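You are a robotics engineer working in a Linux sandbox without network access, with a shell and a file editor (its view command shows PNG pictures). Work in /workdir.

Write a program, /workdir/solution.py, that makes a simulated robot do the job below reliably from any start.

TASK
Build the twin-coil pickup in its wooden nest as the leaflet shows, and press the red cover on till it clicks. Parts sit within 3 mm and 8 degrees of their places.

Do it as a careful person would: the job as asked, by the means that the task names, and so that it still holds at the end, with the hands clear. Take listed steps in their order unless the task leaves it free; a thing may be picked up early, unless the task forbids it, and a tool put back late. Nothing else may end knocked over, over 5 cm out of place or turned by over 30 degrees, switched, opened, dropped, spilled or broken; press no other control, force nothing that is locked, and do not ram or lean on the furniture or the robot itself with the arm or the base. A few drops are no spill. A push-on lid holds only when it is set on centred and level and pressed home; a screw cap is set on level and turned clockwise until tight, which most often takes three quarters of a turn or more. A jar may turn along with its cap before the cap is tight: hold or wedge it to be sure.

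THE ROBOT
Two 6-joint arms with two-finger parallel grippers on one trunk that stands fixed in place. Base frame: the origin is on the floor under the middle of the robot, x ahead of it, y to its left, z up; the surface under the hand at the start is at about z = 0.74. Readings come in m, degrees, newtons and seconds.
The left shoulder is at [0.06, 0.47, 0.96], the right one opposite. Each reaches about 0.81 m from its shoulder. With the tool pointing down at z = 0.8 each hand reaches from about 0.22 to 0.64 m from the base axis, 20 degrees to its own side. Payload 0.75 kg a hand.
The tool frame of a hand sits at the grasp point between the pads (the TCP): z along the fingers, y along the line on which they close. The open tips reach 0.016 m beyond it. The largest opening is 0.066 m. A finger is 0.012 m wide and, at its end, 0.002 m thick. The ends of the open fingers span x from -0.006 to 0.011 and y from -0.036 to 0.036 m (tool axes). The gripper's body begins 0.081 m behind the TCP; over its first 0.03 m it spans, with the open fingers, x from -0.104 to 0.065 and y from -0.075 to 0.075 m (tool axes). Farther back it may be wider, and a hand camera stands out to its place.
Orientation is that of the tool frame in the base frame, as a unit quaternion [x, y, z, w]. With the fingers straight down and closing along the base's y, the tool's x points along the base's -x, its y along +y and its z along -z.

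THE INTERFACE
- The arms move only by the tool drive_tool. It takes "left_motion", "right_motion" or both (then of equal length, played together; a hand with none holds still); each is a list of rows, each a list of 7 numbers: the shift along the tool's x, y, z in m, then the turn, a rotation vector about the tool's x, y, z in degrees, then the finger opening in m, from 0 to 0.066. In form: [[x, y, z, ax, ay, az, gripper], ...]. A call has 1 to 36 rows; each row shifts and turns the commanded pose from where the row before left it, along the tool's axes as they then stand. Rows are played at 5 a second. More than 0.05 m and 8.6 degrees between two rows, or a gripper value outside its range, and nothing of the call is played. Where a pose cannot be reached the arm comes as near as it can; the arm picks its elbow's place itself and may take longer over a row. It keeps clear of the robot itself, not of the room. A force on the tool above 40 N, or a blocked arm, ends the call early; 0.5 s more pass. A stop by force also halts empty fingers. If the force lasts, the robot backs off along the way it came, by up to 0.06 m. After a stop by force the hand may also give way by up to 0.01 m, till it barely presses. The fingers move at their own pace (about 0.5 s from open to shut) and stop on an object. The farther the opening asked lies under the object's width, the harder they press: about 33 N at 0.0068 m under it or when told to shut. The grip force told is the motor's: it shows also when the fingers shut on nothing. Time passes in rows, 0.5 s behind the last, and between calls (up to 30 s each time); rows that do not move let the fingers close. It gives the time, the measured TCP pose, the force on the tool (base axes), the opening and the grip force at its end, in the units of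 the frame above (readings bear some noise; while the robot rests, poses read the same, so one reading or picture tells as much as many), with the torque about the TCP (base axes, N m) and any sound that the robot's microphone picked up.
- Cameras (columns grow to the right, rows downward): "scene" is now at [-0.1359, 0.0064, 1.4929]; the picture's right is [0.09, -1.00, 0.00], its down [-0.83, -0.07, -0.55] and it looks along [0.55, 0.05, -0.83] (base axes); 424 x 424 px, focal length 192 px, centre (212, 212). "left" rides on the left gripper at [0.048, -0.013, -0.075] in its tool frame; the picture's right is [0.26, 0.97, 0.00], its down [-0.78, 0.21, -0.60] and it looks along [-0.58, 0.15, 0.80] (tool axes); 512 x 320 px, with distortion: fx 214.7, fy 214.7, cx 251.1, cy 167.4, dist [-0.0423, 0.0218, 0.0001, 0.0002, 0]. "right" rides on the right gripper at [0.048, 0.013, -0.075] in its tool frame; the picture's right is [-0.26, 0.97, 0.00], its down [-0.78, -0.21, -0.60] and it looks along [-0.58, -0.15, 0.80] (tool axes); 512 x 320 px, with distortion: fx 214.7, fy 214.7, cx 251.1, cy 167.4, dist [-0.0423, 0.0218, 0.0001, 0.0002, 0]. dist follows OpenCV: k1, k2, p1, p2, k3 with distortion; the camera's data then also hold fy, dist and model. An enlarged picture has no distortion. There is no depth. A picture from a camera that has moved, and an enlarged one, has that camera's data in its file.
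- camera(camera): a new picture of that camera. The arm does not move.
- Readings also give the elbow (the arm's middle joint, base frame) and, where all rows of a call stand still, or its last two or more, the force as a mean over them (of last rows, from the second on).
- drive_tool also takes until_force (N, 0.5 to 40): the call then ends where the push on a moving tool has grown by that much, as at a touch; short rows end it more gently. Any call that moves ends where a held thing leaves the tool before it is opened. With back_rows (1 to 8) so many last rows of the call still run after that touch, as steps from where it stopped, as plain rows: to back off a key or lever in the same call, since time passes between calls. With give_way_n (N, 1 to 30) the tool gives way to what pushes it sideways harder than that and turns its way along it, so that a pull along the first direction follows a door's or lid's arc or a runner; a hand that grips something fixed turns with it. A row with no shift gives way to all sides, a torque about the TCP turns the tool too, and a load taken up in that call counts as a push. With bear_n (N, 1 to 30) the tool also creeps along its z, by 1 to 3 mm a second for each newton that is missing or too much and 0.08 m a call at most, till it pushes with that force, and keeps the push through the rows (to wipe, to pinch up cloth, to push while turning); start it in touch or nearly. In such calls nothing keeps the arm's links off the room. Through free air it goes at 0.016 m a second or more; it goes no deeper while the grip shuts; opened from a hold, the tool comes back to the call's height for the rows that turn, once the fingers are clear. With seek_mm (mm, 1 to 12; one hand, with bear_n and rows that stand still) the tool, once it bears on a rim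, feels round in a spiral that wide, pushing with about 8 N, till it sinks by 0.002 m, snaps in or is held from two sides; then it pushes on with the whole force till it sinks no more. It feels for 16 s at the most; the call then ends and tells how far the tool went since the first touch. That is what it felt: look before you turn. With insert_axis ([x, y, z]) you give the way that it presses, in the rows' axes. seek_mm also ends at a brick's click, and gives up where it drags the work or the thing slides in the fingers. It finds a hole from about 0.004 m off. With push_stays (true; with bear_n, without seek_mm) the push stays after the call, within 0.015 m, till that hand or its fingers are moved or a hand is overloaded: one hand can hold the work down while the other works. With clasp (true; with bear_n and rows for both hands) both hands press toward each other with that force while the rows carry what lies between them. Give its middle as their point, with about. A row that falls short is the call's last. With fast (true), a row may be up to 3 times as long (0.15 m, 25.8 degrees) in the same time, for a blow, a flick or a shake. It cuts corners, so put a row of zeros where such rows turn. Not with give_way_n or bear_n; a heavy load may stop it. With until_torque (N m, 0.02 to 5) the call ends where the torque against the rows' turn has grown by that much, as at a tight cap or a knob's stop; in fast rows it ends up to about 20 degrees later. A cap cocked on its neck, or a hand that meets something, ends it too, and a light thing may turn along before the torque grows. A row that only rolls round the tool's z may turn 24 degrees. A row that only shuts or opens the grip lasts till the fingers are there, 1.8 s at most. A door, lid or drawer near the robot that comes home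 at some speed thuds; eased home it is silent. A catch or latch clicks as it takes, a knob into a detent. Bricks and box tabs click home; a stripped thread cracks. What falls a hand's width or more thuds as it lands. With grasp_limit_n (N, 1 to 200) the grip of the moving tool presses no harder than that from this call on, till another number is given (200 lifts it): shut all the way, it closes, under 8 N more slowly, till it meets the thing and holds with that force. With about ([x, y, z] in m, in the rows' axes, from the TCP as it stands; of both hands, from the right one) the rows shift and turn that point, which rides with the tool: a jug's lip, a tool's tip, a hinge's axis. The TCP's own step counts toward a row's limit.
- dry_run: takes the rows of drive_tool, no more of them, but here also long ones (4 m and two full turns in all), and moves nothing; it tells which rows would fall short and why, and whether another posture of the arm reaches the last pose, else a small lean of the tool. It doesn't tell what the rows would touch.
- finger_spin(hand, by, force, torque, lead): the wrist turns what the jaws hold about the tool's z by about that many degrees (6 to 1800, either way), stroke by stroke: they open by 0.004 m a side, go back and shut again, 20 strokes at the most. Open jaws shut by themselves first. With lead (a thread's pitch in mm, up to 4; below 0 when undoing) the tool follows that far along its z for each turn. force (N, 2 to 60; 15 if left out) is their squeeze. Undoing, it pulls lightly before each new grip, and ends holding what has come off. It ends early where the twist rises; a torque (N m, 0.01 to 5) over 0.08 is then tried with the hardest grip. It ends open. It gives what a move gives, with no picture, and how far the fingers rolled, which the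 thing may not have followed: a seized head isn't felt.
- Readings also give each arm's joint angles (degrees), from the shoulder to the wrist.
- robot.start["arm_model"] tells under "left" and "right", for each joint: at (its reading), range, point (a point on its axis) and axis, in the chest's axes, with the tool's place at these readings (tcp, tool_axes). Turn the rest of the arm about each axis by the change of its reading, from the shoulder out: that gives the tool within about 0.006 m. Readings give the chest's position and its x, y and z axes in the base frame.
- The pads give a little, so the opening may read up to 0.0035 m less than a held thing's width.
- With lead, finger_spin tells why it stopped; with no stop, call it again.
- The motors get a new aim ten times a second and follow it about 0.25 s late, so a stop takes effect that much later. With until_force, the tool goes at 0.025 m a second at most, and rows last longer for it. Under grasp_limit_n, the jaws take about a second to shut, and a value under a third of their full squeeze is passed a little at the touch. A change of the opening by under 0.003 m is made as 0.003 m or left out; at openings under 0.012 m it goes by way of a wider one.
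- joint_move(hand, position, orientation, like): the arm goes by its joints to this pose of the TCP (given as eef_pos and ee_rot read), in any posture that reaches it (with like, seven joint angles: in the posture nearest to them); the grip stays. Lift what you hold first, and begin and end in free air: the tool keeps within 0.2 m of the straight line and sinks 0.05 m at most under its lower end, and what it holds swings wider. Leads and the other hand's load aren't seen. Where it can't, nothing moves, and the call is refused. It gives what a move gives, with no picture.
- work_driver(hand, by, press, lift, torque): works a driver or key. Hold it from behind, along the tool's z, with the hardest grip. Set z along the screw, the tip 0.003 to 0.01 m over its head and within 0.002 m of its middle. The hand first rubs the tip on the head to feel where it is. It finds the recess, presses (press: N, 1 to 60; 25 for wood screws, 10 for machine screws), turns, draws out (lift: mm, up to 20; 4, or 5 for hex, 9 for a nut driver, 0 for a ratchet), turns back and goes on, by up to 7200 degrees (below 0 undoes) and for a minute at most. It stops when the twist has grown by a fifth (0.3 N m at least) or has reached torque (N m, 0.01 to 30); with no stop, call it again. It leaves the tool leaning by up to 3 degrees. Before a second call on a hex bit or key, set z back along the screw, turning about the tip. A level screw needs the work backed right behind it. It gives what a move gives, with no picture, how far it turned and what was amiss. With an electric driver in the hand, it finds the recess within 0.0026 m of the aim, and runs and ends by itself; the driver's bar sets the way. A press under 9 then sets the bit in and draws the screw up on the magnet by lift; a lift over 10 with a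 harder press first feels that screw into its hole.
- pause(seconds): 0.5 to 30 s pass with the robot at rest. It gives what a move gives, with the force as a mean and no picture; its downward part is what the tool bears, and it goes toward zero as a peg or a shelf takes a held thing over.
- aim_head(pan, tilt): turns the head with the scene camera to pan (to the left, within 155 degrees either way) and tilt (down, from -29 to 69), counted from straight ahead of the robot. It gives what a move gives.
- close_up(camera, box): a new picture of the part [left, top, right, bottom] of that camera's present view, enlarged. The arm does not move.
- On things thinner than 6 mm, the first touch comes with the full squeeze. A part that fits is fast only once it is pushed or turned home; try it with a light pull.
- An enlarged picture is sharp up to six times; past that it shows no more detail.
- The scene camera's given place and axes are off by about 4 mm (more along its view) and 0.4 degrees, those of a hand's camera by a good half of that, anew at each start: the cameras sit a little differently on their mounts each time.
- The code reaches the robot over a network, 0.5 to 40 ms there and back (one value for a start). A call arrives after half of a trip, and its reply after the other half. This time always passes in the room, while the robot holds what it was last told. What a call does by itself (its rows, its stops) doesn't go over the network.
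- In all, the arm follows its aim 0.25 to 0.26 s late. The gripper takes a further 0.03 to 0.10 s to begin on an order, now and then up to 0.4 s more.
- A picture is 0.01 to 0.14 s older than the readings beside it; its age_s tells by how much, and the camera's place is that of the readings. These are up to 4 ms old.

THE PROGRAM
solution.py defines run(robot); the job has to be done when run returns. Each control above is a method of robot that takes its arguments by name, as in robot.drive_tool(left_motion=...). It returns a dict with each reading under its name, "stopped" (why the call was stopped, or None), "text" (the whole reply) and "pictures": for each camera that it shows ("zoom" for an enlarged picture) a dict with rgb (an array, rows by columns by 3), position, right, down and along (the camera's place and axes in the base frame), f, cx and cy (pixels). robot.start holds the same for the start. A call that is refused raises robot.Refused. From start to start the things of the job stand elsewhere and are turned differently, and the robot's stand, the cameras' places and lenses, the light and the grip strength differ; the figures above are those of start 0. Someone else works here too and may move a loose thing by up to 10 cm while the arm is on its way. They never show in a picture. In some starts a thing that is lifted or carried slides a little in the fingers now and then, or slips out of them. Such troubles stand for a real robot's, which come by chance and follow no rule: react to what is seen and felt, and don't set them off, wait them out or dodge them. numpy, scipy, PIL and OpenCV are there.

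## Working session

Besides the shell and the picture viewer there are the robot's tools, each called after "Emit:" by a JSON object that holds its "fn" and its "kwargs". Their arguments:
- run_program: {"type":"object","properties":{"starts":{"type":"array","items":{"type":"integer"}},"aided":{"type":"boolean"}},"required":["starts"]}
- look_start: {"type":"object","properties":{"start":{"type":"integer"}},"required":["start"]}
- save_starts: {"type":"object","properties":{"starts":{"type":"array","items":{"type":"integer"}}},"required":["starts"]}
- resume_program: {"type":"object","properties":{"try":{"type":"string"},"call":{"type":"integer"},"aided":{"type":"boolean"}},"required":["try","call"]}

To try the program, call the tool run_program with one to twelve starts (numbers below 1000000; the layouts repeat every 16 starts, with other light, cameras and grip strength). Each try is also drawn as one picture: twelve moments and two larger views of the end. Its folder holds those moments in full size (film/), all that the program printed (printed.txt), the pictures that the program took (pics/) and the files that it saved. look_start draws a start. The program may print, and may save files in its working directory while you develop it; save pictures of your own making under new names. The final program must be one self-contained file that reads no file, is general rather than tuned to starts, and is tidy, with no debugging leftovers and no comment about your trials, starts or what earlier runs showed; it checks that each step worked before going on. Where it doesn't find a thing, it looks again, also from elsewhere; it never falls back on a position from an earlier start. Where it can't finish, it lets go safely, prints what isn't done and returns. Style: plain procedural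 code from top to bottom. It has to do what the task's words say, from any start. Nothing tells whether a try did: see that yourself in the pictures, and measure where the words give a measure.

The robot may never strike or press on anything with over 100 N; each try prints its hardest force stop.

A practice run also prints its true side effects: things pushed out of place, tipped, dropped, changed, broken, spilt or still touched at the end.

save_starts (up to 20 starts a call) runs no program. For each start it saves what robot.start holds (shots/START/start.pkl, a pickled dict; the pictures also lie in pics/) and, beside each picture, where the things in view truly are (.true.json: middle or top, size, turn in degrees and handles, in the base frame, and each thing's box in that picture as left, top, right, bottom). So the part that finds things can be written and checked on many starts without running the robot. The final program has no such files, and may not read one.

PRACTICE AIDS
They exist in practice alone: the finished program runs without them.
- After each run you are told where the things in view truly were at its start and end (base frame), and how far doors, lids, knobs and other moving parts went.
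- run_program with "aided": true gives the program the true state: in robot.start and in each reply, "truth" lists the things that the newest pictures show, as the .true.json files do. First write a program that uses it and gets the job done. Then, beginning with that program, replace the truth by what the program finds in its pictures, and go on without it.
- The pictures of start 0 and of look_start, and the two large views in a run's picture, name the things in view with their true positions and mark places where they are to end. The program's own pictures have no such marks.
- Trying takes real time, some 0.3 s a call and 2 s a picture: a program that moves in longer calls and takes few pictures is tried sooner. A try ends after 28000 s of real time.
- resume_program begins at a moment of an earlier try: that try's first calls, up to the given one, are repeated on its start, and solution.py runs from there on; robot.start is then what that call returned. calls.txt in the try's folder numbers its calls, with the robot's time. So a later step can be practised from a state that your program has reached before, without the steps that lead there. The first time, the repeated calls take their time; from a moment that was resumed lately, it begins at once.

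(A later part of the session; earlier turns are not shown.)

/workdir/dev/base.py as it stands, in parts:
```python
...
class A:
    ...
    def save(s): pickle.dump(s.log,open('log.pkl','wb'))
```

Emit:
{"fn": "run_program", "kwargs": {"starts": [108,109,110,111,112,113,114,115]}}

```text
start 108: the program ran to its end; ended at 722 s after 449 calls; force stops 0; side effects: none; picture: runs/034_start108/film.png
truly, at the start (base frame, m): green pickup base middle [0.312, -0.022, 0.757], turned 81.0 degrees; grey bar magnet middle [0.442, -0.175, 0.744], turned 179.0 degrees; wound coil middle [0.483, -0.112, 0.747], turned -2.0 degrees; grey bar magnet middle [0.414, -0.044, 0.744], turned 115.0 degrees; wound coil middle [0.587, -0.147, 0.747], turned 106.0 degrees; steel pole piece middle [0.383, -0.182, 0.75], turned 162.0 degrees; steel pole piece middle [0.632, 0.247, 0.75], turned 158.0 degrees; steel pole piece middle [0.423, 0.012, 0.75], turned -25.0 degrees; steel pole piece middle [0.328, 0.07, 0.75], turned -149.0 degrees; steel pole piece middle [0.358, 0.193, 0.75], turned 19.0 degrees; steel pole piece middle [0.363, 0.07, 0.75], turned -24.0 degrees; steel pole piece middle [0.302, -0.143, 0.75], turned 76.0 degrees; red pickup cover middle [0.588, -0.025, 0.754], turned 6.0 degrees; silver knurled nut middle [0.375, 0.305, 0.744], turned -90.0 degrees; silver knurled nut middle [0.435, 0.305, 0.744], turned -90.0 degrees; silver knurled nut middle [0.495, 0.305, 0.744], turned -90.0 degrees
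truly, at the end (base frame, m): green pickup base middle [0.481, -0.004, 0.766], turned 90.0 degrees; grey bar magnet middle [0.492, -0.004, 0.76], turned -90.0 degrees; wound coil middle [0.469, -0.005, 0.771], turned 89.0 degrees; wound coil middle [0.492, -0.005, 0.771], turned 90.0 degrees; steel pole piece middle [0.469, -0.033, 0.774], turned 175.0 degrees; steel pole piece middle [0.492, -0.014, 0.774], turned 164.0 degrees; steel pole piece middle [0.492, 0.005, 0.774], turned -65.0 degrees; steel pole piece middle [0.492, 0.024, 0.774], turned -90.0 degrees; steel pole piece middle [0.469, 0.005, 0.774], turned 49.0 degrees; steel pole piece middle [0.469, 0.024, 0.774], turned -22.0 degrees; steel pole piece middle [0.492, -0.033, 0.774], turned 136.0 degrees; steel pole piece middle [0.468, -0.014, 0.774], turned -178.0 degrees; red pickup cover middle [0.481, -0.004, 0.77], turned 90.0 degrees; brown carton left bottom flap middle [0.378, -0.515, 0.748], turned to 0.0 degrees (shut 90.0, open 0.0); tapered control panel middle [0.37, 0.45, 0.751], turned -90.0 degrees; brown carton front bottom flap middle [0.374, -0.545, 0.742], turned to 0.0 degrees (shut 90.0, open 0.0)
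truly, parts that move: brown carton left bottom flap turns from 90 (shut) to 0 (open) degrees: 0 at the start, 0 to 0 on the way, 0 at the end; brown carton front bottom flap turns from 90 (shut) to 0 (open) degrees: 0 at the start, 0 to 0 on the way, 0 at the end; brown carton left wall turns from 90 (shut) to 0 (open) degrees: 2 at the start, 2 to 2 on the way, 2 at the end
The pickup is built and its cover is pressed home.

start 109: the program ran to its end; ended at 722 s after 469 calls; force stops 0; side effects: none; picture: runs/034_start109/film.png
truly, at the start (base frame, m): green pickup base middle [0.313, -0.005, 0.762], turned -90.0 degrees; grey bar magnet middle [0.282, -0.202, 0.744], turned -138.0 degrees; wound coil middle [0.423, -0.164, 0.747], turned 127.0 degrees; grey bar magnet middle [0.292, -0.092, 0.744], turned -178.0 degrees; wound coil middle [0.533, -0.183, 0.747], turned 106.0 degrees; steel pole piece middle [0.489, 0.223, 0.75], turned -94.0 degrees; steel pole piece middle [0.376, -0.009, 0.75], turned 50.0 degrees; steel pole piece middle [0.557, 0.149, 0.75], turned -50.0 degrees; steel pole piece middle [0.439, 0.244, 0.75], turned 153.0 degrees; steel pole piece middle [0.349, -0.088, 0.75], turned -45.0 degrees; steel pole piece middle [0.381, 0.078, 0.75], turned -87.0 degrees; red pickup cover middle [0.532, 0.023, 0.754], turned 142.0 degrees; red tape gun middle [0.439, -0.328, 0.769], turned 5.0 degrees; silver knurled nut middle [0.325, 0.305, 0.744], turned -90.0 degrees; silver knurled nut middle [0.385, 0.305, 0.744], turned -90.0 degrees; red jack nut middle [0.505, 0.305, 0.744], turned -90.0 degrees
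truly, at the end (base frame, m): green pickup base middle [0.431, -0.006, 0.766], turned -90.0 degrees; wound coil middle [0.442, -0.006, 0.771], turned 90.0 degrees; wound coil middle [0.42, -0.006, 0.771], turned 90.0 degrees; steel pole piece middle [0.419, 0.023, 0.774], turned -97.0 degrees; steel pole piece middle [0.442, 0.004, 0.774], turned -41.0 degrees; steel pole piece middle [0.419, -0.015, 0.774], turned -50.0 degrees; steel pole piece middle [0.442, -0.015, 0.774], turned 33.0 degrees; steel pole piece middle [0.419, 0.004, 0.774], turned -59.0 degrees; steel pole piece middle [0.419, -0.034, 0.774], turned -151.0 degrees; steel pole piece middle [0.443, -0.034, 0.774], turned -105.0 degrees; steel pole piece middle [0.442, 0.023, 0.774], turned -73.0 degrees; red pickup cover middle [0.431, -0.006, 0.77], turned 90.0 degrees; tapered control panel middle [0.32, 0.45, 0.751], turned -90.0 degrees; brown carton left bottom flap middle [0.328, -0.515, 0.748], turned to 0.0 degrees (shut 90.0, open 0.0); brown carton front bottom flap middle [0.324, -0.545, 0.742], turned to 0.0 degrees (shut 90.0, open 0.0); brown carton left wall middle [0.415, -0.515, 0.748], turned to 2.0 degrees (shut 90.0, open 0.0)
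truly, parts that move: brown carton left bottom flap turns from 90 (shut) to 0 (open) degrees: 0 at the start, 0 to 0 on the way, 0 at the end; brown carton front bottom flap turns from 90 (shut) to 0 (open) degrees: 0 at the start, 0 to 0 on the way, 0 at the end; brown carton left wall turns from 90 (shut) to 0 (open) degrees: 2 at the start, 2 to 2 on the way, 2 at the end
The pickup is built and its cover is pressed home.

start 110: the program ran to its end; ended at 729 s after 437 calls; force stops 0; side effects: none; picture: runs/034_start110/film.png
truly, at the start (base frame, m): green pickup base middle [0.371, -0.004, 0.76], turned -108.0 degrees; grey bar magnet middle [0.365, -0.198, 0.744], turned -112.0 degrees; wound coil middle [0.45, -0.235, 0.747], turned -89.0 degrees; grey bar magnet middle [0.317, -0.018, 0.744], turned -95.0 degrees; wound coil middle [0.595, -0.2, 0.747], turned -123.0 degrees; steel pole piece middle [0.407, -0.145, 0.75], turned -23.0 degrees; steel pole piece middle [0.596, -0.113, 0.75], turned 172.0 degrees; steel pole piece middle [0.387, 0.085, 0.75], turned 124.0 degrees; steel pole piece middle [0.581, 0.177, 0.75], turned -17.0 degrees; steel pole piece middle [0.305, -0.114, 0.75], turned 111.0 degrees; steel pole piece middle [0.441, 0.203, 0.75], turned 104.0 degrees; steel pole piece middle [0.499, 0.208, 0.75], turned -89.0 degrees; steel pole piece middle [0.285, -0.051, 0.75], turned -144.0 degrees; red pickup cover middle [0.59, -0.002, 0.754], turned -85.0 degrees; red tape gun middle [0.489, -0.378, 0.769], turned 5.0 degrees; brown carton left bottom flap middle [0.378, -0.565, 0.748], turned to 0.0 degrees (shut 90.0, open 0.0)
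truly, at the end (base frame, m): green pickup base middle [0.481, -0.054, 0.766], turned -90.0 degrees; grey bar magnet middle [0.469, -0.054, 0.76], turned 90.0 degrees; wound coil middle [0.469, -0.054, 0.771], turned -90.0 degrees; grey bar magnet middle [0.492, -0.054, 0.76], turned -90.0 degrees; wound coil middle [0.492, -0.054, 0.771], turned -90.0 degrees; steel pole piece middle [0.468, -0.063, 0.774], turned -109.0 degrees; steel pole piece middle [0.492, -0.083, 0.774], turned 130.0 degrees; steel pole piece middle [0.491, -0.044, 0.774], turned 65.0 degrees; steel pole piece middle [0.469, -0.025, 0.774], turned -38.0 degrees; steel pole piece middle [0.492, -0.064, 0.774], turned 165.0 degrees; steel pole piece middle [0.468, -0.044, 0.774], turned 118.0 degrees; steel pole piece middle [0.492, -0.026, 0.774], turned -60.0 degrees; steel pole piece middle [0.469, -0.082, 0.774], turned 137.0 degrees; red pickup cover middle [0.481, -0.054, 0.77], turned -90.0 degrees; tapered control panel middle [0.37, 0.4, 0.751], turned -90.0 degrees; brown carton left bottom flap middle [0.378, -0.565, 0.748], turned to 0.0 degrees (shut 90.0, open 0.0)
truly, parts that move: brown carton left bottom flap turns from 90 (shut) to 0 (open) degrees: 0 at the start, 0 to 0 on the way, 0 at the end; brown carton front bottom flap turns from 90 (shut) to 0 (open) degrees: 0 at the start, 0 to 0 on the way, 0 at the end
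The pickup is built and its cover is pressed home.

start 111: the program ran to its end; ended at 683 s after 437 calls; force stops 0; side effects: none; picture: runs/034_start111/film.png
truly, at the start (base frame, m): green pickup base middle [0.284, 0.156, 0.758], turned -129.0 degrees; grey bar magnet middle [0.292, -0.105, 0.744], turned -170.0 degrees; wound coil middle [0.365, 0.009, 0.747], turned -13.0 degrees; grey bar magnet middle [0.433, -0.103, 0.744], turned 20.0 degrees; wound coil middle [0.551, -0.088, 0.747], turned -124.0 degrees; steel pole piece middle [0.573, 0.194, 0.75], turned 50.0 degrees; steel pole piece middle [0.516, 0.198, 0.75], turned -131.0 degrees; steel pole piece middle [0.459, 0.328, 0.75], turned 22.0 degrees; steel pole piece middle [0.546, 0.361, 0.75], turned -3.0 degrees; steel pole piece middle [0.567, 0.259, 0.75], turned 82.0 degrees; steel pole piece middle [0.583, 0.303, 0.75], turned -65.0 degrees; steel pole piece middle [0.574, 0.017, 0.75], turned -3.0 degrees; red pickup cover middle [0.523, 0.114, 0.754], turned -81.0 degrees; silver knurled nut middle [0.445, 0.405, 0.744], turned -90.0 degrees; silver knurled nut middle [0.385, 0.405, 0.744], turned -90.0 degrees; red jack nut middle [0.505, 0.405, 0.744], turned -90.0 degrees
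truly, at the end (base frame, m): green pickup base middle [0.431, 0.094, 0.766], turned -90.0 degrees; wound coil middle [0.419, 0.095, 0.771], turned -90.0 degrees; wound coil middle [0.442, 0.094, 0.771], turned -90.0 degrees; steel pole piece middle [0.418, 0.066, 0.774], turned 49.0 degrees; steel pole piece middle [0.442, 0.104, 0.774], turned -145.0 degrees; steel pole piece middle [0.419, 0.104, 0.774], turned 13.0 degrees; steel pole piece middle [0.442, 0.123, 0.774], turned -38.0 degrees; steel pole piece middle [0.442, 0.085, 0.774], turned 79.0 degrees; steel pole piece middle [0.419, 0.085, 0.774], turned -42.0 degrees; steel pole piece middle [0.442, 0.065, 0.774], turned -35.0 degrees; steel pole piece middle [0.418, 0.123, 0.774], turned -107.0 degrees; red pickup cover middle [0.431, 0.094, 0.77], turned -90.0 degrees; brown carton left bottom flap middle [0.328, -0.415, 0.748], turned to 0.0 degrees (shut 90.0, open 0.0); brown carton front bottom flap middle [0.324, -0.445, 0.742], turned to 0.0 degrees (shut 90.0, open 0.0); tapered control panel middle [0.32, 0.55, 0.751], turned -90.0 degrees; silver knurled nut middle [0.325, 0.405, 0.744], turned -90.0 degrees
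truly, parts that move: brown carton left bottom flap turns from 90 (shut) to 0 (open) degrees: 0 at the start, 0 to 0 on the way, 0 at the end; brown carton front bottom flap turns from 90 (shut) to 0 (open) degrees: 0 at the start, 0 to 0 on the way, 0 at the end; brown carton left wall turns from 90 (shut) to 0 (open) degrees: 2 at the start, 2 to 2 on the way, 2 at the end; brown carton left top flap turns from 90 (shut) to 0 (open) degrees: 0 at the start, 0 to 0 on the way, 0 at the end
The pickup is built and its cover is pressed home.

start 112: the program ran to its end; ended at 747 s after 463 calls; force stops 0; side effects: none; picture: runs/034_start112/film.png
truly, at the start (base frame, m): green pickup base middle [0.358, -0.019, 0.762], turned -92.0 degrees; grey bar magnet middle [0.298, -0.211, 0.744], turned -68.0 degrees; wound coil middle [0.549, -0.199, 0.747], turned -120.0 degrees; grey bar magnet middle [0.478, -0.179, 0.744], turned 65.0 degrees; wound coil middle [0.39, -0.213, 0.747], turned -168.0 degrees; steel pole piece middle [0.614, 0.176, 0.75], turned 100.0 degrees; steel pole piece middle [0.63, -0.169, 0.75], turned -125.0 degrees; steel pole piece middle [0.418, 0.168, 0.75], turned 98.0 degrees; steel pole piece middle [0.43, 0.027, 0.75], turned -172.0 degrees; steel pole piece middle [0.33, 0.075, 0.75], turned -76.0 degrees; steel pole piece middle [0.366, 0.162, 0.75], turned -156.0 degrees; red pickup cover middle [0.619, -0.021, 0.754], turned 89.0 degrees; silver knurled nut middle [0.375, 0.255, 0.744], turned -90.0 degrees; silver knurled nut middle [0.435, 0.255, 0.744], turned -90.0 degrees; silver knurled nut middle [0.495, 0.255, 0.744], turned -90.0 degrees; tapered control panel middle [0.37, 0.4, 0.751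], turned -90.0 degrees
truly, at the end (base frame, m): green pickup base middle [0.481, -0.054, 0.766], turned -90.0 degrees; wound coil middle [0.469, -0.054, 0.771], turned -90.0 degrees; grey bar magnet middle [0.493, -0.054, 0.76], turned 90.0 degrees; wound coil middle [0.492, -0.055, 0.771], turned 91.0 degrees; steel pole piece middle [0.493, -0.064, 0.774], turned -134.0 degrees; steel pole piece middle [0.493, -0.026, 0.774], turned 105.0 degrees; steel pole piece middle [0.493, -0.083, 0.774], turned -135.0 degrees; steel pole piece middle [0.47, -0.025, 0.774], turned 165.0 degrees; steel pole piece middle [0.493, -0.045, 0.774], turned 75.0 degrees; steel pole piece middle [0.47, -0.083, 0.774], turned -135.0 degrees; steel pole piece middle [0.47, -0.044, 0.774], turned -44.0 degrees; steel pole piece middle [0.47, -0.064, 0.774], turned 44.0 degrees; red pickup cover middle [0.481, -0.054, 0.77], turned 90.0 degrees; tapered control panel middle [0.37, 0.4, 0.751], turned -90.0 degrees; brown carton left bottom flap middle [0.378, -0.565, 0.748], turned to 0.0 degrees (shut 90.0, open 0.0); brown carton front bottom flap middle [0.374, -0.595, 0.742], turned to 0.0 degrees (shut 90.0, open 0.0)
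truly, parts that move: brown carton left bottom flap turns from 90 (shut) to 0 (open) degrees: 0 at the start, 0 to 0 on the way, 0 at the end; brown carton front bottom flap turns from 90 (shut) to 0 (open) degrees: 0 at the start, 0 to 0 on the way, 0 at the end; brown carton left wall turns from 90 (shut) to 0 (open) degrees: 2 at the start, 2 to 2 on the way, 2 at the end
The pickup is built and its cover is pressed home.

start 113: the program ran to its end; ended at 805 s after 485 calls; force stops 0; side effects: none; picture: runs/034_start113/film.png
truly, at the start (base frame, m): green pickup base middle [0.312, 0.178, 0.752], turned 143.0 degrees; grey bar magnet middle [0.363, -0.001, 0.744], turned 68.0 degrees; wound coil middle [0.417, -0.194, 0.747], turned -90.0 degrees; grey bar magnet middle [0.354, -0.211, 0.744], turned -97.0 degrees; wound coil middle [0.532, -0.228, 0.747], turned 162.0 degrees; steel pole piece middle [0.562, 0.192, 0.75], turned -31.0 degrees; steel pole piece middle [0.497, -0.008, 0.745], turned 80.0 degrees; steel pole piece middle [0.354, -0.117, 0.75], turned -140.0 degrees; steel pole piece middle [0.616, 0.059, 0.75], turned 62.0 degrees; steel pole piece middle [0.373, -0.205, 0.745], turned 80.0 degrees; steel pole piece middle [0.586, 0.025, 0.75], turned 106.0 degrees; red pickup cover middle [0.568, -0.104, 0.754], turned 92.0 degrees; silver knurled nut middle [0.325, 0.255, 0.744], turned -90.0 degrees; silver knurled nut middle [0.385, 0.255, 0.744], turned -90.0 degrees; silver knurled nut middle [0.445, 0.255, 0.744], turned -90.0 degrees; red tape gun middle [0.439, -0.378, 0.769], turned 5.0 degrees
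truly, at the end (base frame, m): green pickup base middle [0.43, -0.054, 0.766], turned -90.0 degrees; grey bar magnet middle [0.442, -0.054, 0.76], turned 90.0 degrees; wound coil middle [0.418, -0.055, 0.771], turned -90.0 degrees; grey bar magnet middle [0.419, -0.054, 0.76], turned 90.0 degrees; wound coil middle [0.442, -0.055, 0.771], turned -90.0 degrees; steel pole piece middle [0.442, -0.026, 0.774], turned -32.0 degrees; steel pole piece middle [0.442, -0.046, 0.774], turned -76.0 degrees; steel pole piece middle [0.419, -0.064, 0.774], turned 74.0 degrees; steel pole piece middle [0.419, -0.045, 0.774], turned 1.0 degrees; steel pole piece middle [0.442, -0.064, 0.774], turned -162.0 degrees; steel pole piece middle [0.419, -0.026, 0.774], turned 49.0 degrees; steel pole piece middle [0.442, -0.083, 0.774], turned -135.0 degrees; steel pole piece middle [0.418, -0.082, 0.774], turned 164.0 degrees; red pickup cover middle [0.43, -0.054, 0.77], turned 90.0 degrees; tapered control panel middle [0.32, 0.4, 0.751], turned -90.0 degrees; brown carton left bottom flap middle [0.328, -0.565, 0.748], turned to 0.0 degrees (shut 90.0, open 0.0)
truly, parts that move: brown carton left bottom flap turns from 90 (shut) to 0 (open) degrees: 0 at the start, 0 to 0 on the way, 0 at the end; brown carton front bottom flap turns from 90 (shut) to 0 (open) degrees: 0 at the start, 0 to 0 on the way, 0 at the end; brown carton left wall turns from 90 (shut) to 0 (open) degrees: 2 at the start, 2 to 2 on the way, 2 at the end
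The pickup is built and its cover is pressed home.

start 114: the program ran to its end; ended at 711 s after 438 calls; force stops 0; side effects: none; picture: runs/034_start114/film.png
truly, at the start (base frame, m): green pickup base middle [0.341, 0.024, 0.757], turned -94.0 degrees; grey bar magnet middle [0.629, -0.087, 0.744], turned 55.0 degrees; wound coil middle [0.388, -0.155, 0.747], turned 150.0 degrees; grey bar magnet middle [0.638, -0.214, 0.744], turned 67.0 degrees; wound coil middle [0.549, -0.181, 0.747], turned 152.0 degrees; steel pole piece middle [0.536, 0.179, 0.75], turned -156.0 degrees; steel pole piece middle [0.624, 0.125, 0.75], turned 26.0 degrees; steel pole piece middle [0.633, -0.038, 0.75], turned 166.0 degrees; steel pole piece middle [0.306, 0.139, 0.75], turned 91.0 degrees; steel pole piece middle [0.433, 0.171, 0.75], turned -38.0 degrees; steel pole piece middle [0.576, 0.209, 0.75], turned 84.0 degrees; steel pole piece middle [0.412, 0.054, 0.75], turned 154.0 degrees; steel pole piece middle [0.394, -0.003, 0.75], turned 174.0 degrees; red pickup cover middle [0.615, 0.043, 0.754], turned -68.0 degrees; silver knurled nut middle [0.375, 0.255, 0.744], turned -90.0 degrees; silver knurled nut middle [0.435, 0.255, 0.744], turned -90.0 degrees
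truly, at the end (base frame, m): green pickup base middle [0.481, -0.056, 0.766], turned -90.0 degrees; wound coil middle [0.469, -0.056, 0.771], turned -90.0 degrees; wound coil middle [0.492, -0.056, 0.771], turned -90.0 degrees; steel pole piece middle [0.469, -0.027, 0.774], turned -122.0 degrees; steel pole piece middle [0.492, -0.047, 0.774], turned 11.0 degrees; steel pole piece middle [0.492, -0.085, 0.774], turned 121.0 degrees; steel pole piece middle [0.491, -0.066, 0.774], turned 15.0 degrees; steel pole piece middle [0.469, -0.046, 0.774], turned 15.0 degrees; steel pole piece middle [0.492, -0.028, 0.774], turned 105.0 degrees; steel pole piece middle [0.469, -0.065, 0.774], turned 69.0 degrees; steel pole piece middle [0.469, -0.084, 0.774], turned 103.0 degrees; red pickup cover middle [0.481, -0.056, 0.77], turned -90.0 degrees; tapered control panel middle [0.37, 0.4, 0.751], turned -90.0 degrees; brown carton left bottom flap middle [0.378, -0.565, 0.748], turned to 0.0 degrees (shut 90.0, open 0.0); brown carton front bottom flap middle [0.374, -0.595, 0.742], turned to 0.0 degrees (shut 90.0, open 0.0); brown carton left wall middle [0.465, -0.565, 0.748], turned to 2.0 degrees (shut 90.0, open 0.0)
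truly, parts that move: brown carton left bottom flap turns from 90 (shut) to 0 (open) degrees: 0 at the start, 0 to 0 on the way, 0 at the end; brown carton front bottom flap turns from 90 (shut) to 0 (open) degrees: 0 at the start, 0 to 0 on the way, 0 at the end; brown carton left wall turns from 90 (shut) to 0 (open) degrees: 2 at the start, 2 to 2 on the way, 2 at the end
The pickup is built and its cover is pressed home.

start 115: the program ran to its end; ended at 746 s after 465 calls; force stops 0; side effects: none; picture: runs/034_start115/film.png
truly, at the start (base frame, m): green pickup base middle [0.34, 0.219, 0.752], turned 48.0 degrees; grey bar magnet middle [0.413, 0.125, 0.744], turned -129.0 degrees; wound coil middle [0.35, -0.103, 0.747], turned -132.0 degrees; grey bar magnet middle [0.48, -0.082, 0.744], turned 159.0 degrees; wound coil middle [0.596, -0.107, 0.747], turned 64.0 degrees; steel pole piece middle [0.327, 0.02, 0.75], turned 55.0 degrees; steel pole piece middle [0.397, 0.0, 0.75], turned -157.0 degrees; steel pole piece middle [0.334, 0.123, 0.75], turned -49.0 degrees; steel pole piece middle [0.308, -0.019, 0.75], turned 18.0 degrees; steel pole piece middle [0.406, 0.037, 0.75], turned 112.0 degrees; steel pole piece middle [0.6, 0.289, 0.75], turned -60.0 degrees; steel pole piece middle [0.424, -0.147, 0.75], turned -45.0 degrees; red pickup cover middle [0.615, 0.078, 0.754], turned 122.0 degrees; red tape gun middle [0.489, -0.278, 0.769], turned 5.0 degrees; silver knurled nut middle [0.375, 0.355, 0.744], turned -90.0 degrees; silver knurled nut middle [0.435, 0.355, 0.744], turned -90.0 degrees
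truly, at the end (base frame, m): green pickup base middle [0.481, 0.044, 0.766], turned 90.0 degrees; grey bar magnet middle [0.492, 0.044, 0.76], turned -90.0 degrees; wound coil middle [0.492, 0.044, 0.771], turned -90.0 degrees; grey bar magnet middle [0.469, 0.044, 0.76], turned -90.0 degrees; wound coil middle [0.469, 0.044, 0.771], turned 90.0 degrees; steel pole piece middle [0.492, 0.073, 0.774], turned 73.0 degrees; steel pole piece middle [0.468, 0.073, 0.774], turned 139.0 degrees; steel pole piece middle [0.469, 0.053, 0.774], turned -35.0 degrees; steel pole piece middle [0.493, 0.035, 0.774], turned -158.0 degrees; steel pole piece middle [0.493, 0.015, 0.774], turned 94.0 degrees; steel pole piece middle [0.469, 0.016, 0.774], turned 133.0 degrees; steel pole piece middle [0.492, 0.054, 0.774], turned -75.0 degrees; steel pole piece middle [0.468, 0.034, 0.774], turned -74.0 degrees; red pickup cover middle [0.481, 0.044, 0.77], turned 90.0 degrees; tapered control panel middle [0.37, 0.5, 0.751], turned -90.0 degrees; brown carton left bottom flap middle [0.378, -0.465, 0.748], turned to 0.0 degrees (shut 90.0, open 0.0)
truly, parts that move: brown carton left bottom flap turns from 90 (shut) to 0 (open) degrees: 0 at the start, 0 to 0 on the way, 0 at the end; brown carton front bottom flap turns from 90 (shut) to 0 (open) degrees: 0 at the start, 0 to 0 on the way, 0 at the end; brown carton left wall turns from 90 (shut) to 0 (open) degrees: 2 at the start, 2 to 2 on the way, 2 at the end; brown carton left top flap turns from 90 (shut) to 0 (open) degrees: 0 at the start, 0 to 0 on the way, 0 at the end
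The pickup is built and its cover is pressed home.
```

```bash
cd /workdir; cp -r src src_034; python3 dev/sum.py 034 14 | grep -v "dropped doubtful" | cut -c1-110
```

```text
== 034_start108 448 718s bas:0 mag:00 coi:001 pol:00000000 cov:0 pre:FT The pickup is built and its cover is p
   144 held 0.99 [-3.11 -0.1 -1.58 -0.39 0.03 -0. ]
   158 PLAN coil [596. -146. 747.] right [22. 0. 0. 20. 0. 6.] cost 7.41 aside
   236 held 0.95 [-0.22 0.1 0.13 0.02 -3.78 -0.1 ]
   295 check pole 0.55 [-0.16 -0.07 -0.06 -0. -0.01 -0. ]
== 034_start109 468 717s bas:0 mag:00 coi:00 pol:000000001 cov:01 pre:rFT The pickup is built and its cover is
   340 PLAN pole [312. -177. 745.] right [9. 0. 0. 115. 0. 0.] cost 9.35 aside
   365 check pole 0.64 [-0.15 -0.21 -0.25 -0.23 -0. 0. ]
== 034_start110 436 725s bas:0 mag:00 coi:001 pol:00000000 cov:0 pre:FT The pickup is built and its cover is p
   45 check base 0.87 [0.73 -2.16 4.35 -0.4 -0.55 -0.26]
   147 seat base 0.58 [0.06 1.89 -0.02 -0. -0. -0.16]
   179 held 0.96 [-3.18 0.25 0.04 -0.02 -0.5 0.02]
   359 PLAN cover [597. -2. 754.] left [52. 10. 0. 43. 13. -12.] cost 9.55 aside
   386 check cover 0.99 [-5.41 -0.09 1.13 0.05 0.03 10.04]
   unfinished 383 PLAN cover [357. 77. 754.] right [52. 0. 0. 25. 0. 0.] cost 0.13 [0. 0.]
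== 034_start111 436 679s bas:0 mag:00 coi:00 pol:00000000 cov:0 pre:FT The pickup is built and its cover is pr
   155 PLAN coil [544. -90. 747.] right [22. 0. 0. 25. 0. 0.] cost 7.31 aside
== 034_start112 462 743s bas:0 mag:00 coi:00 pol:000010000 cov:0 pre:FT The pickup is built and its cover is p
   45 check base 0.82 [0.39 3.54 5.17 0.47 0.08 -0.05]
   unfinished 43 PLAN base [354. -19. 748.] right [27. -42. 0. 25. 0. 0.] cost 0.1 [0. 0.]
   148 grip -0.81 width 21.4 [2.63 1.31 0.81] [2.01 0.44 1.47 -0.03 -0.37 -0.02]
   193 check pole 0.64 [0.26 -0.26 -0.08 0. 0.01 -0. ]
   390 dragged [-6.09 -5.29 2.02 -1.06 0.82 -0.24]
   396 survey 1 min worth 1.0
   396 PLAN cover [581. -47. 754.] right [52. 10. 0. 43. 0. 6.] cost 7.3 aside
== 034_start113 484 801s bas:0 mag:000 coi:00 pol:00000000 cov:0 pre:FT The pickup is built and its cover is p
   79 REPLY drive_tool stopped in row 5 (right hand): the held thing left the tool; the commanded pose is now 
   81 SEATED magnet inf False
   86 survey 13 min worth 0.73
   unfinished 68 PLAN magnet [355. -214. 744.] right [12. -8. 0. 25. 0. 0.] cost 1.11 [0. 11.6]
   134 SEATED magnet 3.65 [-2.05 0.35 1.89 -0.37 2.81 0.06]
   357 check pole 0.8 [0.03 -0.86 0.13 -4.07 -0. 0. ]
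   381 PLAN pole [496. -11. 745.] right [9. 0. 0. 75. 0. 0.] cost 11.34 aside
   406 check pole 0.14 [0.58 2.31 -5.08 -3.47 0.93 0. ]
   411 survey 2 min worth 0.87
   unfinished 403 PLAN pole [519. -27. 745.] left [9. 0. 0. 55. 0. 0.] cost 4.35 [9.5 -11.6]
== 034_start114 437 706s bas:0 mag:00 coi:00 pol:00000000 cov:0 pre:FT The pickup is built and its cover is pr
   210 held 0.98 [0.51 0.12 -0.15 0.05 -3.86 0.1 ]
== 034_start115 464 742s bas:0 mag:00 coi:00 pol:00000000 cov:0 pre:FT The pickup is built and its cover is pr
   46 check base 0.9 [-2.36 0.87 -3.79 0.28 0.18 0.06]
   152 PLAN coil [339. -103. 747.] right [22. 0. 0. 20. 0. 0.] cost 5.36 aside
   204 check pole 0.68 [0.24 -0.31 -0.03 0.01 0.02 -0. ]
   398 check pole 0.63 [0.37 0.68 -0.04 0.01 0.01 -0. ]
```

View /workdir/runs/034_start112/film.png

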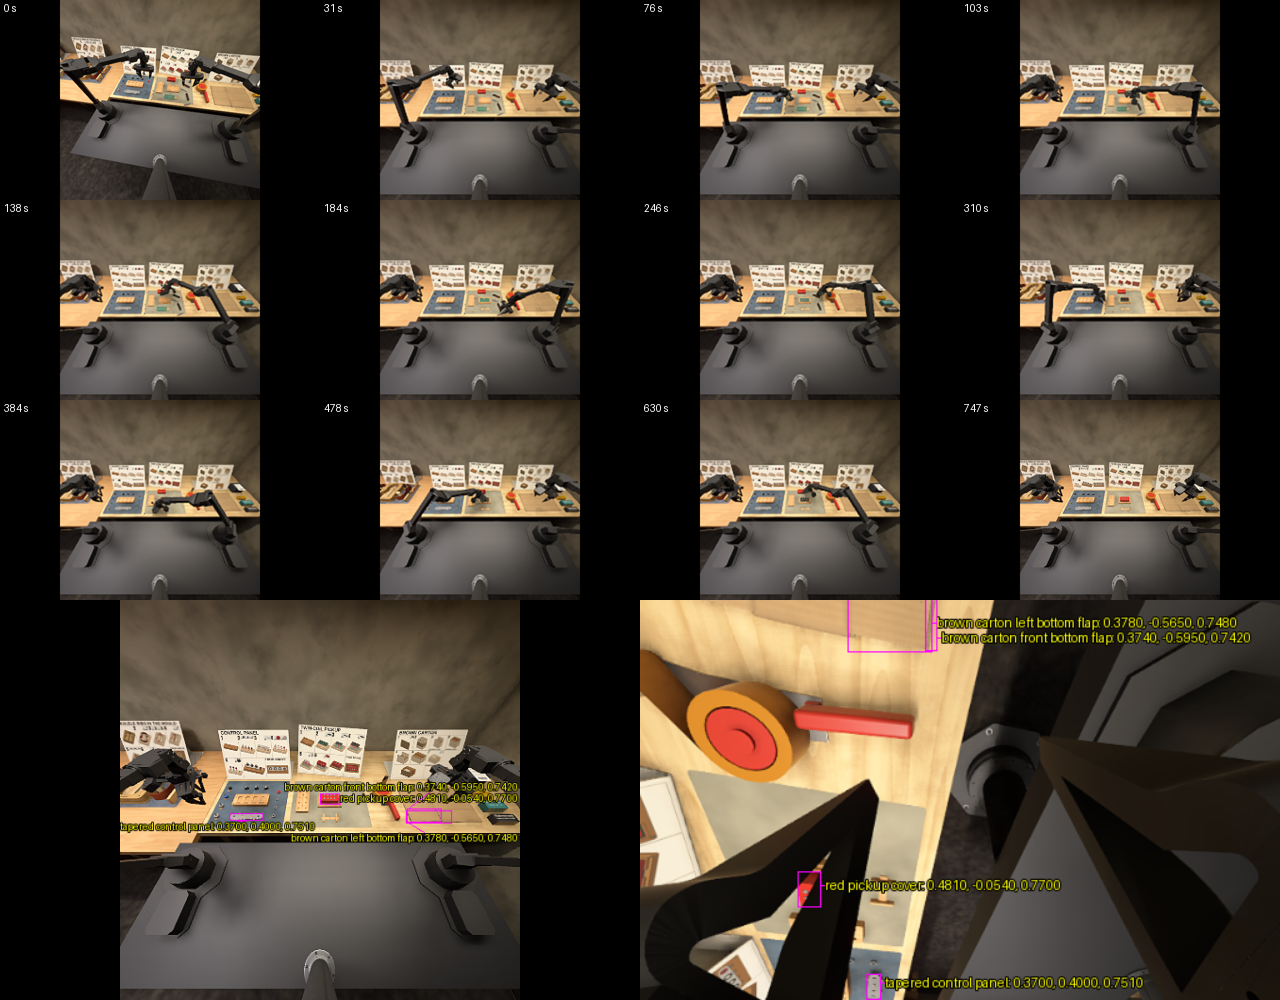

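```bash
cd /workdir && ls runs | head -12; for d in runs/001* runs/002* runs/003*; do echo $d $(ls $d/pics | grep png | tr '\n' ' ' | cut -c1-400); done; ls *.png dev/*.png 2>/dev/null | head
```

```text
002_start1
003_start0
004_start1
004_start2
004_start3
004_start4
004_start5
004_start6
004_start7
004_start8
005_start0
005_start10
runs/001*
runs/002_start1 000_left.png 000_right.png 000_scene.png
runs/003_start0 000_left.png 000_right.png 000_scene.png 003_scene.png 004_zoom.png 005_zoom.png 006_zoom.png 007_zoom.png 008_zoom.png 009_zoom.png
dev/lay0.png
dev/lay1.pngls: cannot access 'runs/001*/pics': No such file or directory
```

```bash
cd /workdir && cat build.py; cat src/d_fit.py
```

```text
import glob,sys,re
src=''.join(open(f).read() for f in sorted(glob.glob('/workdir/src/*.py')))
if len(sys.argv)>1 and sys.argv[1]=='final':
    src=''.join(l for l in src.splitlines(True) if not re.match(r'\s*(log|trace|checkpoint)\(',l) and '# DEBUG' not in l)
    src=src.rstrip()+'\n'
else:
    src+=open('/workdir/dev/dbg.py').read()
    for f in sys.argv[1:]: src+=open(f).read()
open('/workdir/solution.py','w').write(src);compile(src,'s','exec');print(len(src.splitlines()),'lines')
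# ---------------------------------------------------------------- fitting shapes to pictures
# A view is a picture with the pose of its camera. A group is a list of (shape, pose) that move as one.

def project(view, points):
    """Pixel columns and rows of points, and their depth."""
    p = apply(inverse(view["pose"]), points)
    depth = np.maximum(p[..., 2:], 1e-4)
    return view["f"] * p[..., :2] / depth + view["centre"], depth[..., 0]


def box_planes(form, pose):
    """The boxes of a shape as sets of six planes; inside is where all of them are negative."""
    planes = np.zeros((len(form["boxes"]), 6, 4))
    planes[:, :3, :3], planes[:, 3:, :3] = np.eye(3), -np.eye(3)
    planes[:, :3, 3], planes[:, 3:, 3] = -form["boxes"][:, 1], form["boxes"][:, 0]
    return planes @ inverse(pose)


def crossing(points, eye, solids, grow=0.0):
    """How far along the way from each point to the eye the last solid is left; 0 for a clear way."""
    level = np.einsum("spk,nk->nsp", solids[..., :3], points) + solids[..., 3] - grow
    slope = np.einsum("spk,nk->nsp", solids[..., :3], eye - points) + 1e-12
    t = -level / slope
    enter = np.where(slope < 0, t, 0).max(axis=2, initial=0)
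    leave = np.where(slope > 0, t, 1).min(axis=2, initial=1)
    return np.where(enter < leave, leave, 0).max(axis=1, initial=0)


def hidden(points, eye, solids, grow):
    """Which points lie behind one of the solids, each grown by so much."""
    return crossing(points, eye, solids, grow) > 0


def planes_of(solids):
    return np.vstack([np.zeros((0, 6, 4))] + [box_planes(form, at) for form, at in solids])


def ground(points, solids, grow=0.0):
    """How high above the table the solids stand at these points."""
    foot = points * [1, 1, 0] + [0, 0, TABLE]
    return crossing(foot, foot + [0, 0, 1], planes_of(solids), grow)


def visible_edges(view, group, pose, screens=()):
    """Points and tangents, in the group's frame, of the edges that the view should show."""
    eye = view["pose"][:3, 3]
    edges, solids = [], []
    for form, at in group:
        local_eye = apply(inverse(pose @ at), eye)
        own = [form["edges"]]
        for x, y, foot, top, radius in form["rods"] / MM:
            toward = local_eye[:2] / MM - [x, y]
            spread = np.arccos(min(1, radius / np.linalg.norm(toward)))
            if spread > 1:
                for a in np.arctan2(toward[1], toward[0]) + np.array([-spread, spread]):
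                    u, v = x + radius * np.cos(a), y + radius * np.sin(a)
                    own.append(line((u, v, foot), (u, v, top), unit(local_eye), 8))
        own = np.vstack(own)
        own = own[np.sum(own[:, 6:] * unit(local_eye - own[:, :3]), axis=1) > 0.1]
        edges.append(np.hstack([apply(at, own[:, :3]), own[:, 3:6] @ at[:3, :3].T]))
        solids.append(box_planes(form, pose @ at))
    edges = np.vstack(edges)
    uv, depth = project(view, apply(pose, edges[:, :3]))
    height, width = view["rgb"].shape[:2]
    edges = edges[(depth > 0.02) & (uv > 3).all(axis=1) & (uv < [width - 4, height - 4]).all(axis=1)]
    edges = edges[~hidden(apply(pose, edges[:, :3]), eye, view["fingers"], 0.5 * MM)]
    edges = edges[~hidden(apply(pose, edges[:, :3]), eye, planes_of(screens), np.array([1.5, 1.5, 0, 1.5, 1.5, 0]) * MM - 0.15 * MM)]
    return edges[~hidden(apply(pose, edges[:, :3]), eye, np.vstack(solids), -0.15 * MM)]


def edge_pixels(view, edges, pose):
    """Where the edges fall in the picture, and their normals there."""
    uv = project(view, apply(pose, edges[:, :3]))[0]
    along = unit(project(view, apply(pose, edges[:, :3] + 1e-4 * edges[:, 3:]))[0] - uv)
    return uv, along[:, ::-1] * [1, -1]


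def sample(image, uv):
    uv = uv.astype(np.float32)
    return cv2.remap(image, uv[..., 0], uv[..., 1], cv2.INTER_LINEAR, borderMode=cv2.BORDER_REPLICATE)


def match_edges(view, uv, normal, reach):
    """For each edge point, the offset along its normal to the likeliest step in colour, and its clearness."""
    span = int(2 * reach) + 3
    offsets = np.arange(-span, span + 1.0)
    across = uv[:, None] + offsets[:, None] * normal[:, None]
    along = (normal[:, ::-1] * [-1, 1])[:, None]
    profile = sum(sample(view["colour"], across + k * along) for k in (-1.5, -0.5, 0.5, 1.5)) / 4
    step = np.linalg.norm(profile[:, 2:] - profile[:, :-2], axis=2) / 2
    before, here, after = step[:, :-2], step[:, 1:-1], step[:, 2:]
    where = offsets[2:-2] + np.clip((after - before) / (2 * np.maximum(2 * here - before - after, 1e-6)), -0.5, 0.5)
    contrast = here / (profile[:, 2:-2, 0] + 30)
    clear = np.where((here >= before) & (here > after), contrast ** 2 / (contrast ** 2 + 0.025 ** 2), 0)
    best = np.argmax(clear * (0.3 + contrast) * np.exp(-0.5 * (where / reach) ** 2), axis=1)
    rows = np.arange(len(uv))
    return where[rows, best], clear[rows, best]


def fit(view, group, pose, spread, start=None, screens=(), reach=5.0):
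    """Moves the group onto the picture's edges.

    It is held to pose by spread (standard deviations of shift and turn, in its own axes). Returns the
    fitted pose, the share of its edge points that were found, and what the picture tells of each axis.
    """
    prior = np.diag(1 / np.square(spread))
    T = pose if start is None else start
    for k, scale in enumerate(np.geomspace(reach, 1.2, 7)):
        if k in (0, 3):
            edges = visible_edges(view, group, T, screens)
            if len(edges) < 6:
                return T, 0.0, np.zeros((6, 6))
        uv, normal = edge_pixels(view, edges, T)
        offset, clear = match_edges(view, uv, normal, scale)
        to_camera = inverse(view["pose"]) @ T
        p = apply(to_camera, edges[:, :3])
        pull = np.c_[normal, -np.sum(normal * p[:, :2], axis=1) / p[:, 2]] * view["f"] / p[:, 2:] @ to_camera[:3, :3]
        J = np.hstack([pull, np.cross(edges[:, :3], pull)])
        away, delta = to_twist(inverse(pose) @ T), np.zeros(6)
        for _ in range(4):
            weight = clear / (1 + ((offset - J @ delta) / (0.8 * scale)) ** 2) ** 2 / scale
            information = J.T @ (weight[:, None] * J)
            delta = np.linalg.solve(information + prior, J.T @ (weight * offset) - prior @ away)
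        T = T @ to_pose(delta)
    return T, np.mean(clear * (np.abs(offset - J @ delta) < 1.2)), information


def edge_maps(view, blur):
    """For eight directions, how surely an edge with that normal runs near each pixel."""
    smooth = cv2.GaussianBlur(view["colour"], (0, 0), 0.8)
    gy, gx = np.gradient(smooth, axis=(0, 1))
    xx, xy, yy = (gx * gx).sum(2), (gx * gy).sum(2), (gy * gy).sum(2)
    power = (xx + yy) / (smooth[..., 0] + 30) ** 2
    clear = power / (power + 0.03 ** 2)
    twice = np.arctan2(2 * xy, xx - yy)
    kernel = np.ones((2 * blur + 1,) * 2, np.uint8)
    maps = [clear * np.maximum(np.cos(twice - k * np.pi / 4), 0) ** 3 for k in range(8)]
    return np.array([cv2.GaussianBlur(cv2.dilate(m.astype(np.float32), kernel), (0, 0), 1 + blur / 2) for m in maps])


def search(view, group, pose, radius, yaws=(0.0,), screens=(), keep=3):
    """The best few poses, slid and turned in the group's own plane, to start a fit from."""
    edges = visible_edges(view, group, pose, screens)
    if len(edges) < 6:
        return [pose]
    edges = edges[::1 + len(edges) // 250]
    pixel = np.median(project(view, apply(pose, edges[:, :3]))[1]) / view["f"]
    pitch = max(2.5 * pixel, radius / 14)
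    blur = round(pitch / pixel / 2)
    if blur not in view["maps"]:
        view["maps"][blur] = edge_maps(view, blur)
    maps = view["maps"][blur]
    steps = np.arange(-int(radius / pitch) - 1, int(radius / pitch) + 2) * pitch
    slides = np.stack(np.meshgrid(steps, steps, [0.0], indexing="ij"), axis=-1)
    scores = []
    for yaw in yaws:
        T = pose @ turn(2, yaw)
        normal = edge_pixels(view, edges, T)[1]
        way = np.round(np.arctan2(normal[:, 1], normal[:, 0]) / (np.pi / 8)).astype(int) % 8
        uv = np.round(project(view, apply(T, edges[:, :3]) + slides @ pose[:3, :3].T)[0]).astype(int)
        inside = np.clip(uv, 0, np.array(maps.shape[:0:-1]) - 1)
        scores.append((maps[way, inside[..., 1], inside[..., 0]] * (inside == uv).all(axis=-1)).mean(axis=-1))
    scores = np.array(scores)
    peaks = np.argwhere(scores == ndimage.maximum_filter(scores, 3))
    peaks = sorted(peaks, key=lambda p: -scores[tuple(p)])[:keep]
    return [pose @ shift(steps[i], steps[j]) @ turn(2, yaws[k]) for k, i, j in peaks]


def locate(view, group, pose, spread, radius, yaws=(0.0,), screens=()):
    """The best fit within radius of pose."""
    fits = [fit(view, group, pose, spread, start, screens) for start in [pose] + search(view, group, pose, radius, yaws, screens)]
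    return max(fits, key=lambda f: f[1])
```

```bash
cd /workdir && python3 - <<'E'
from PIL import Image
ims=[Image.open(f'runs/003_start0/pics/00{k}_zoom.png') for k in range(4,10)]
W=Image.new('RGB',(424*3,424*2))
for i,m in enumerate(ims): W.paste(m.resize((424,424)),(424*(i%3),424*(i//3)))
W.save('/tmp/leaf.png')
E
```

```text
(no output)
```

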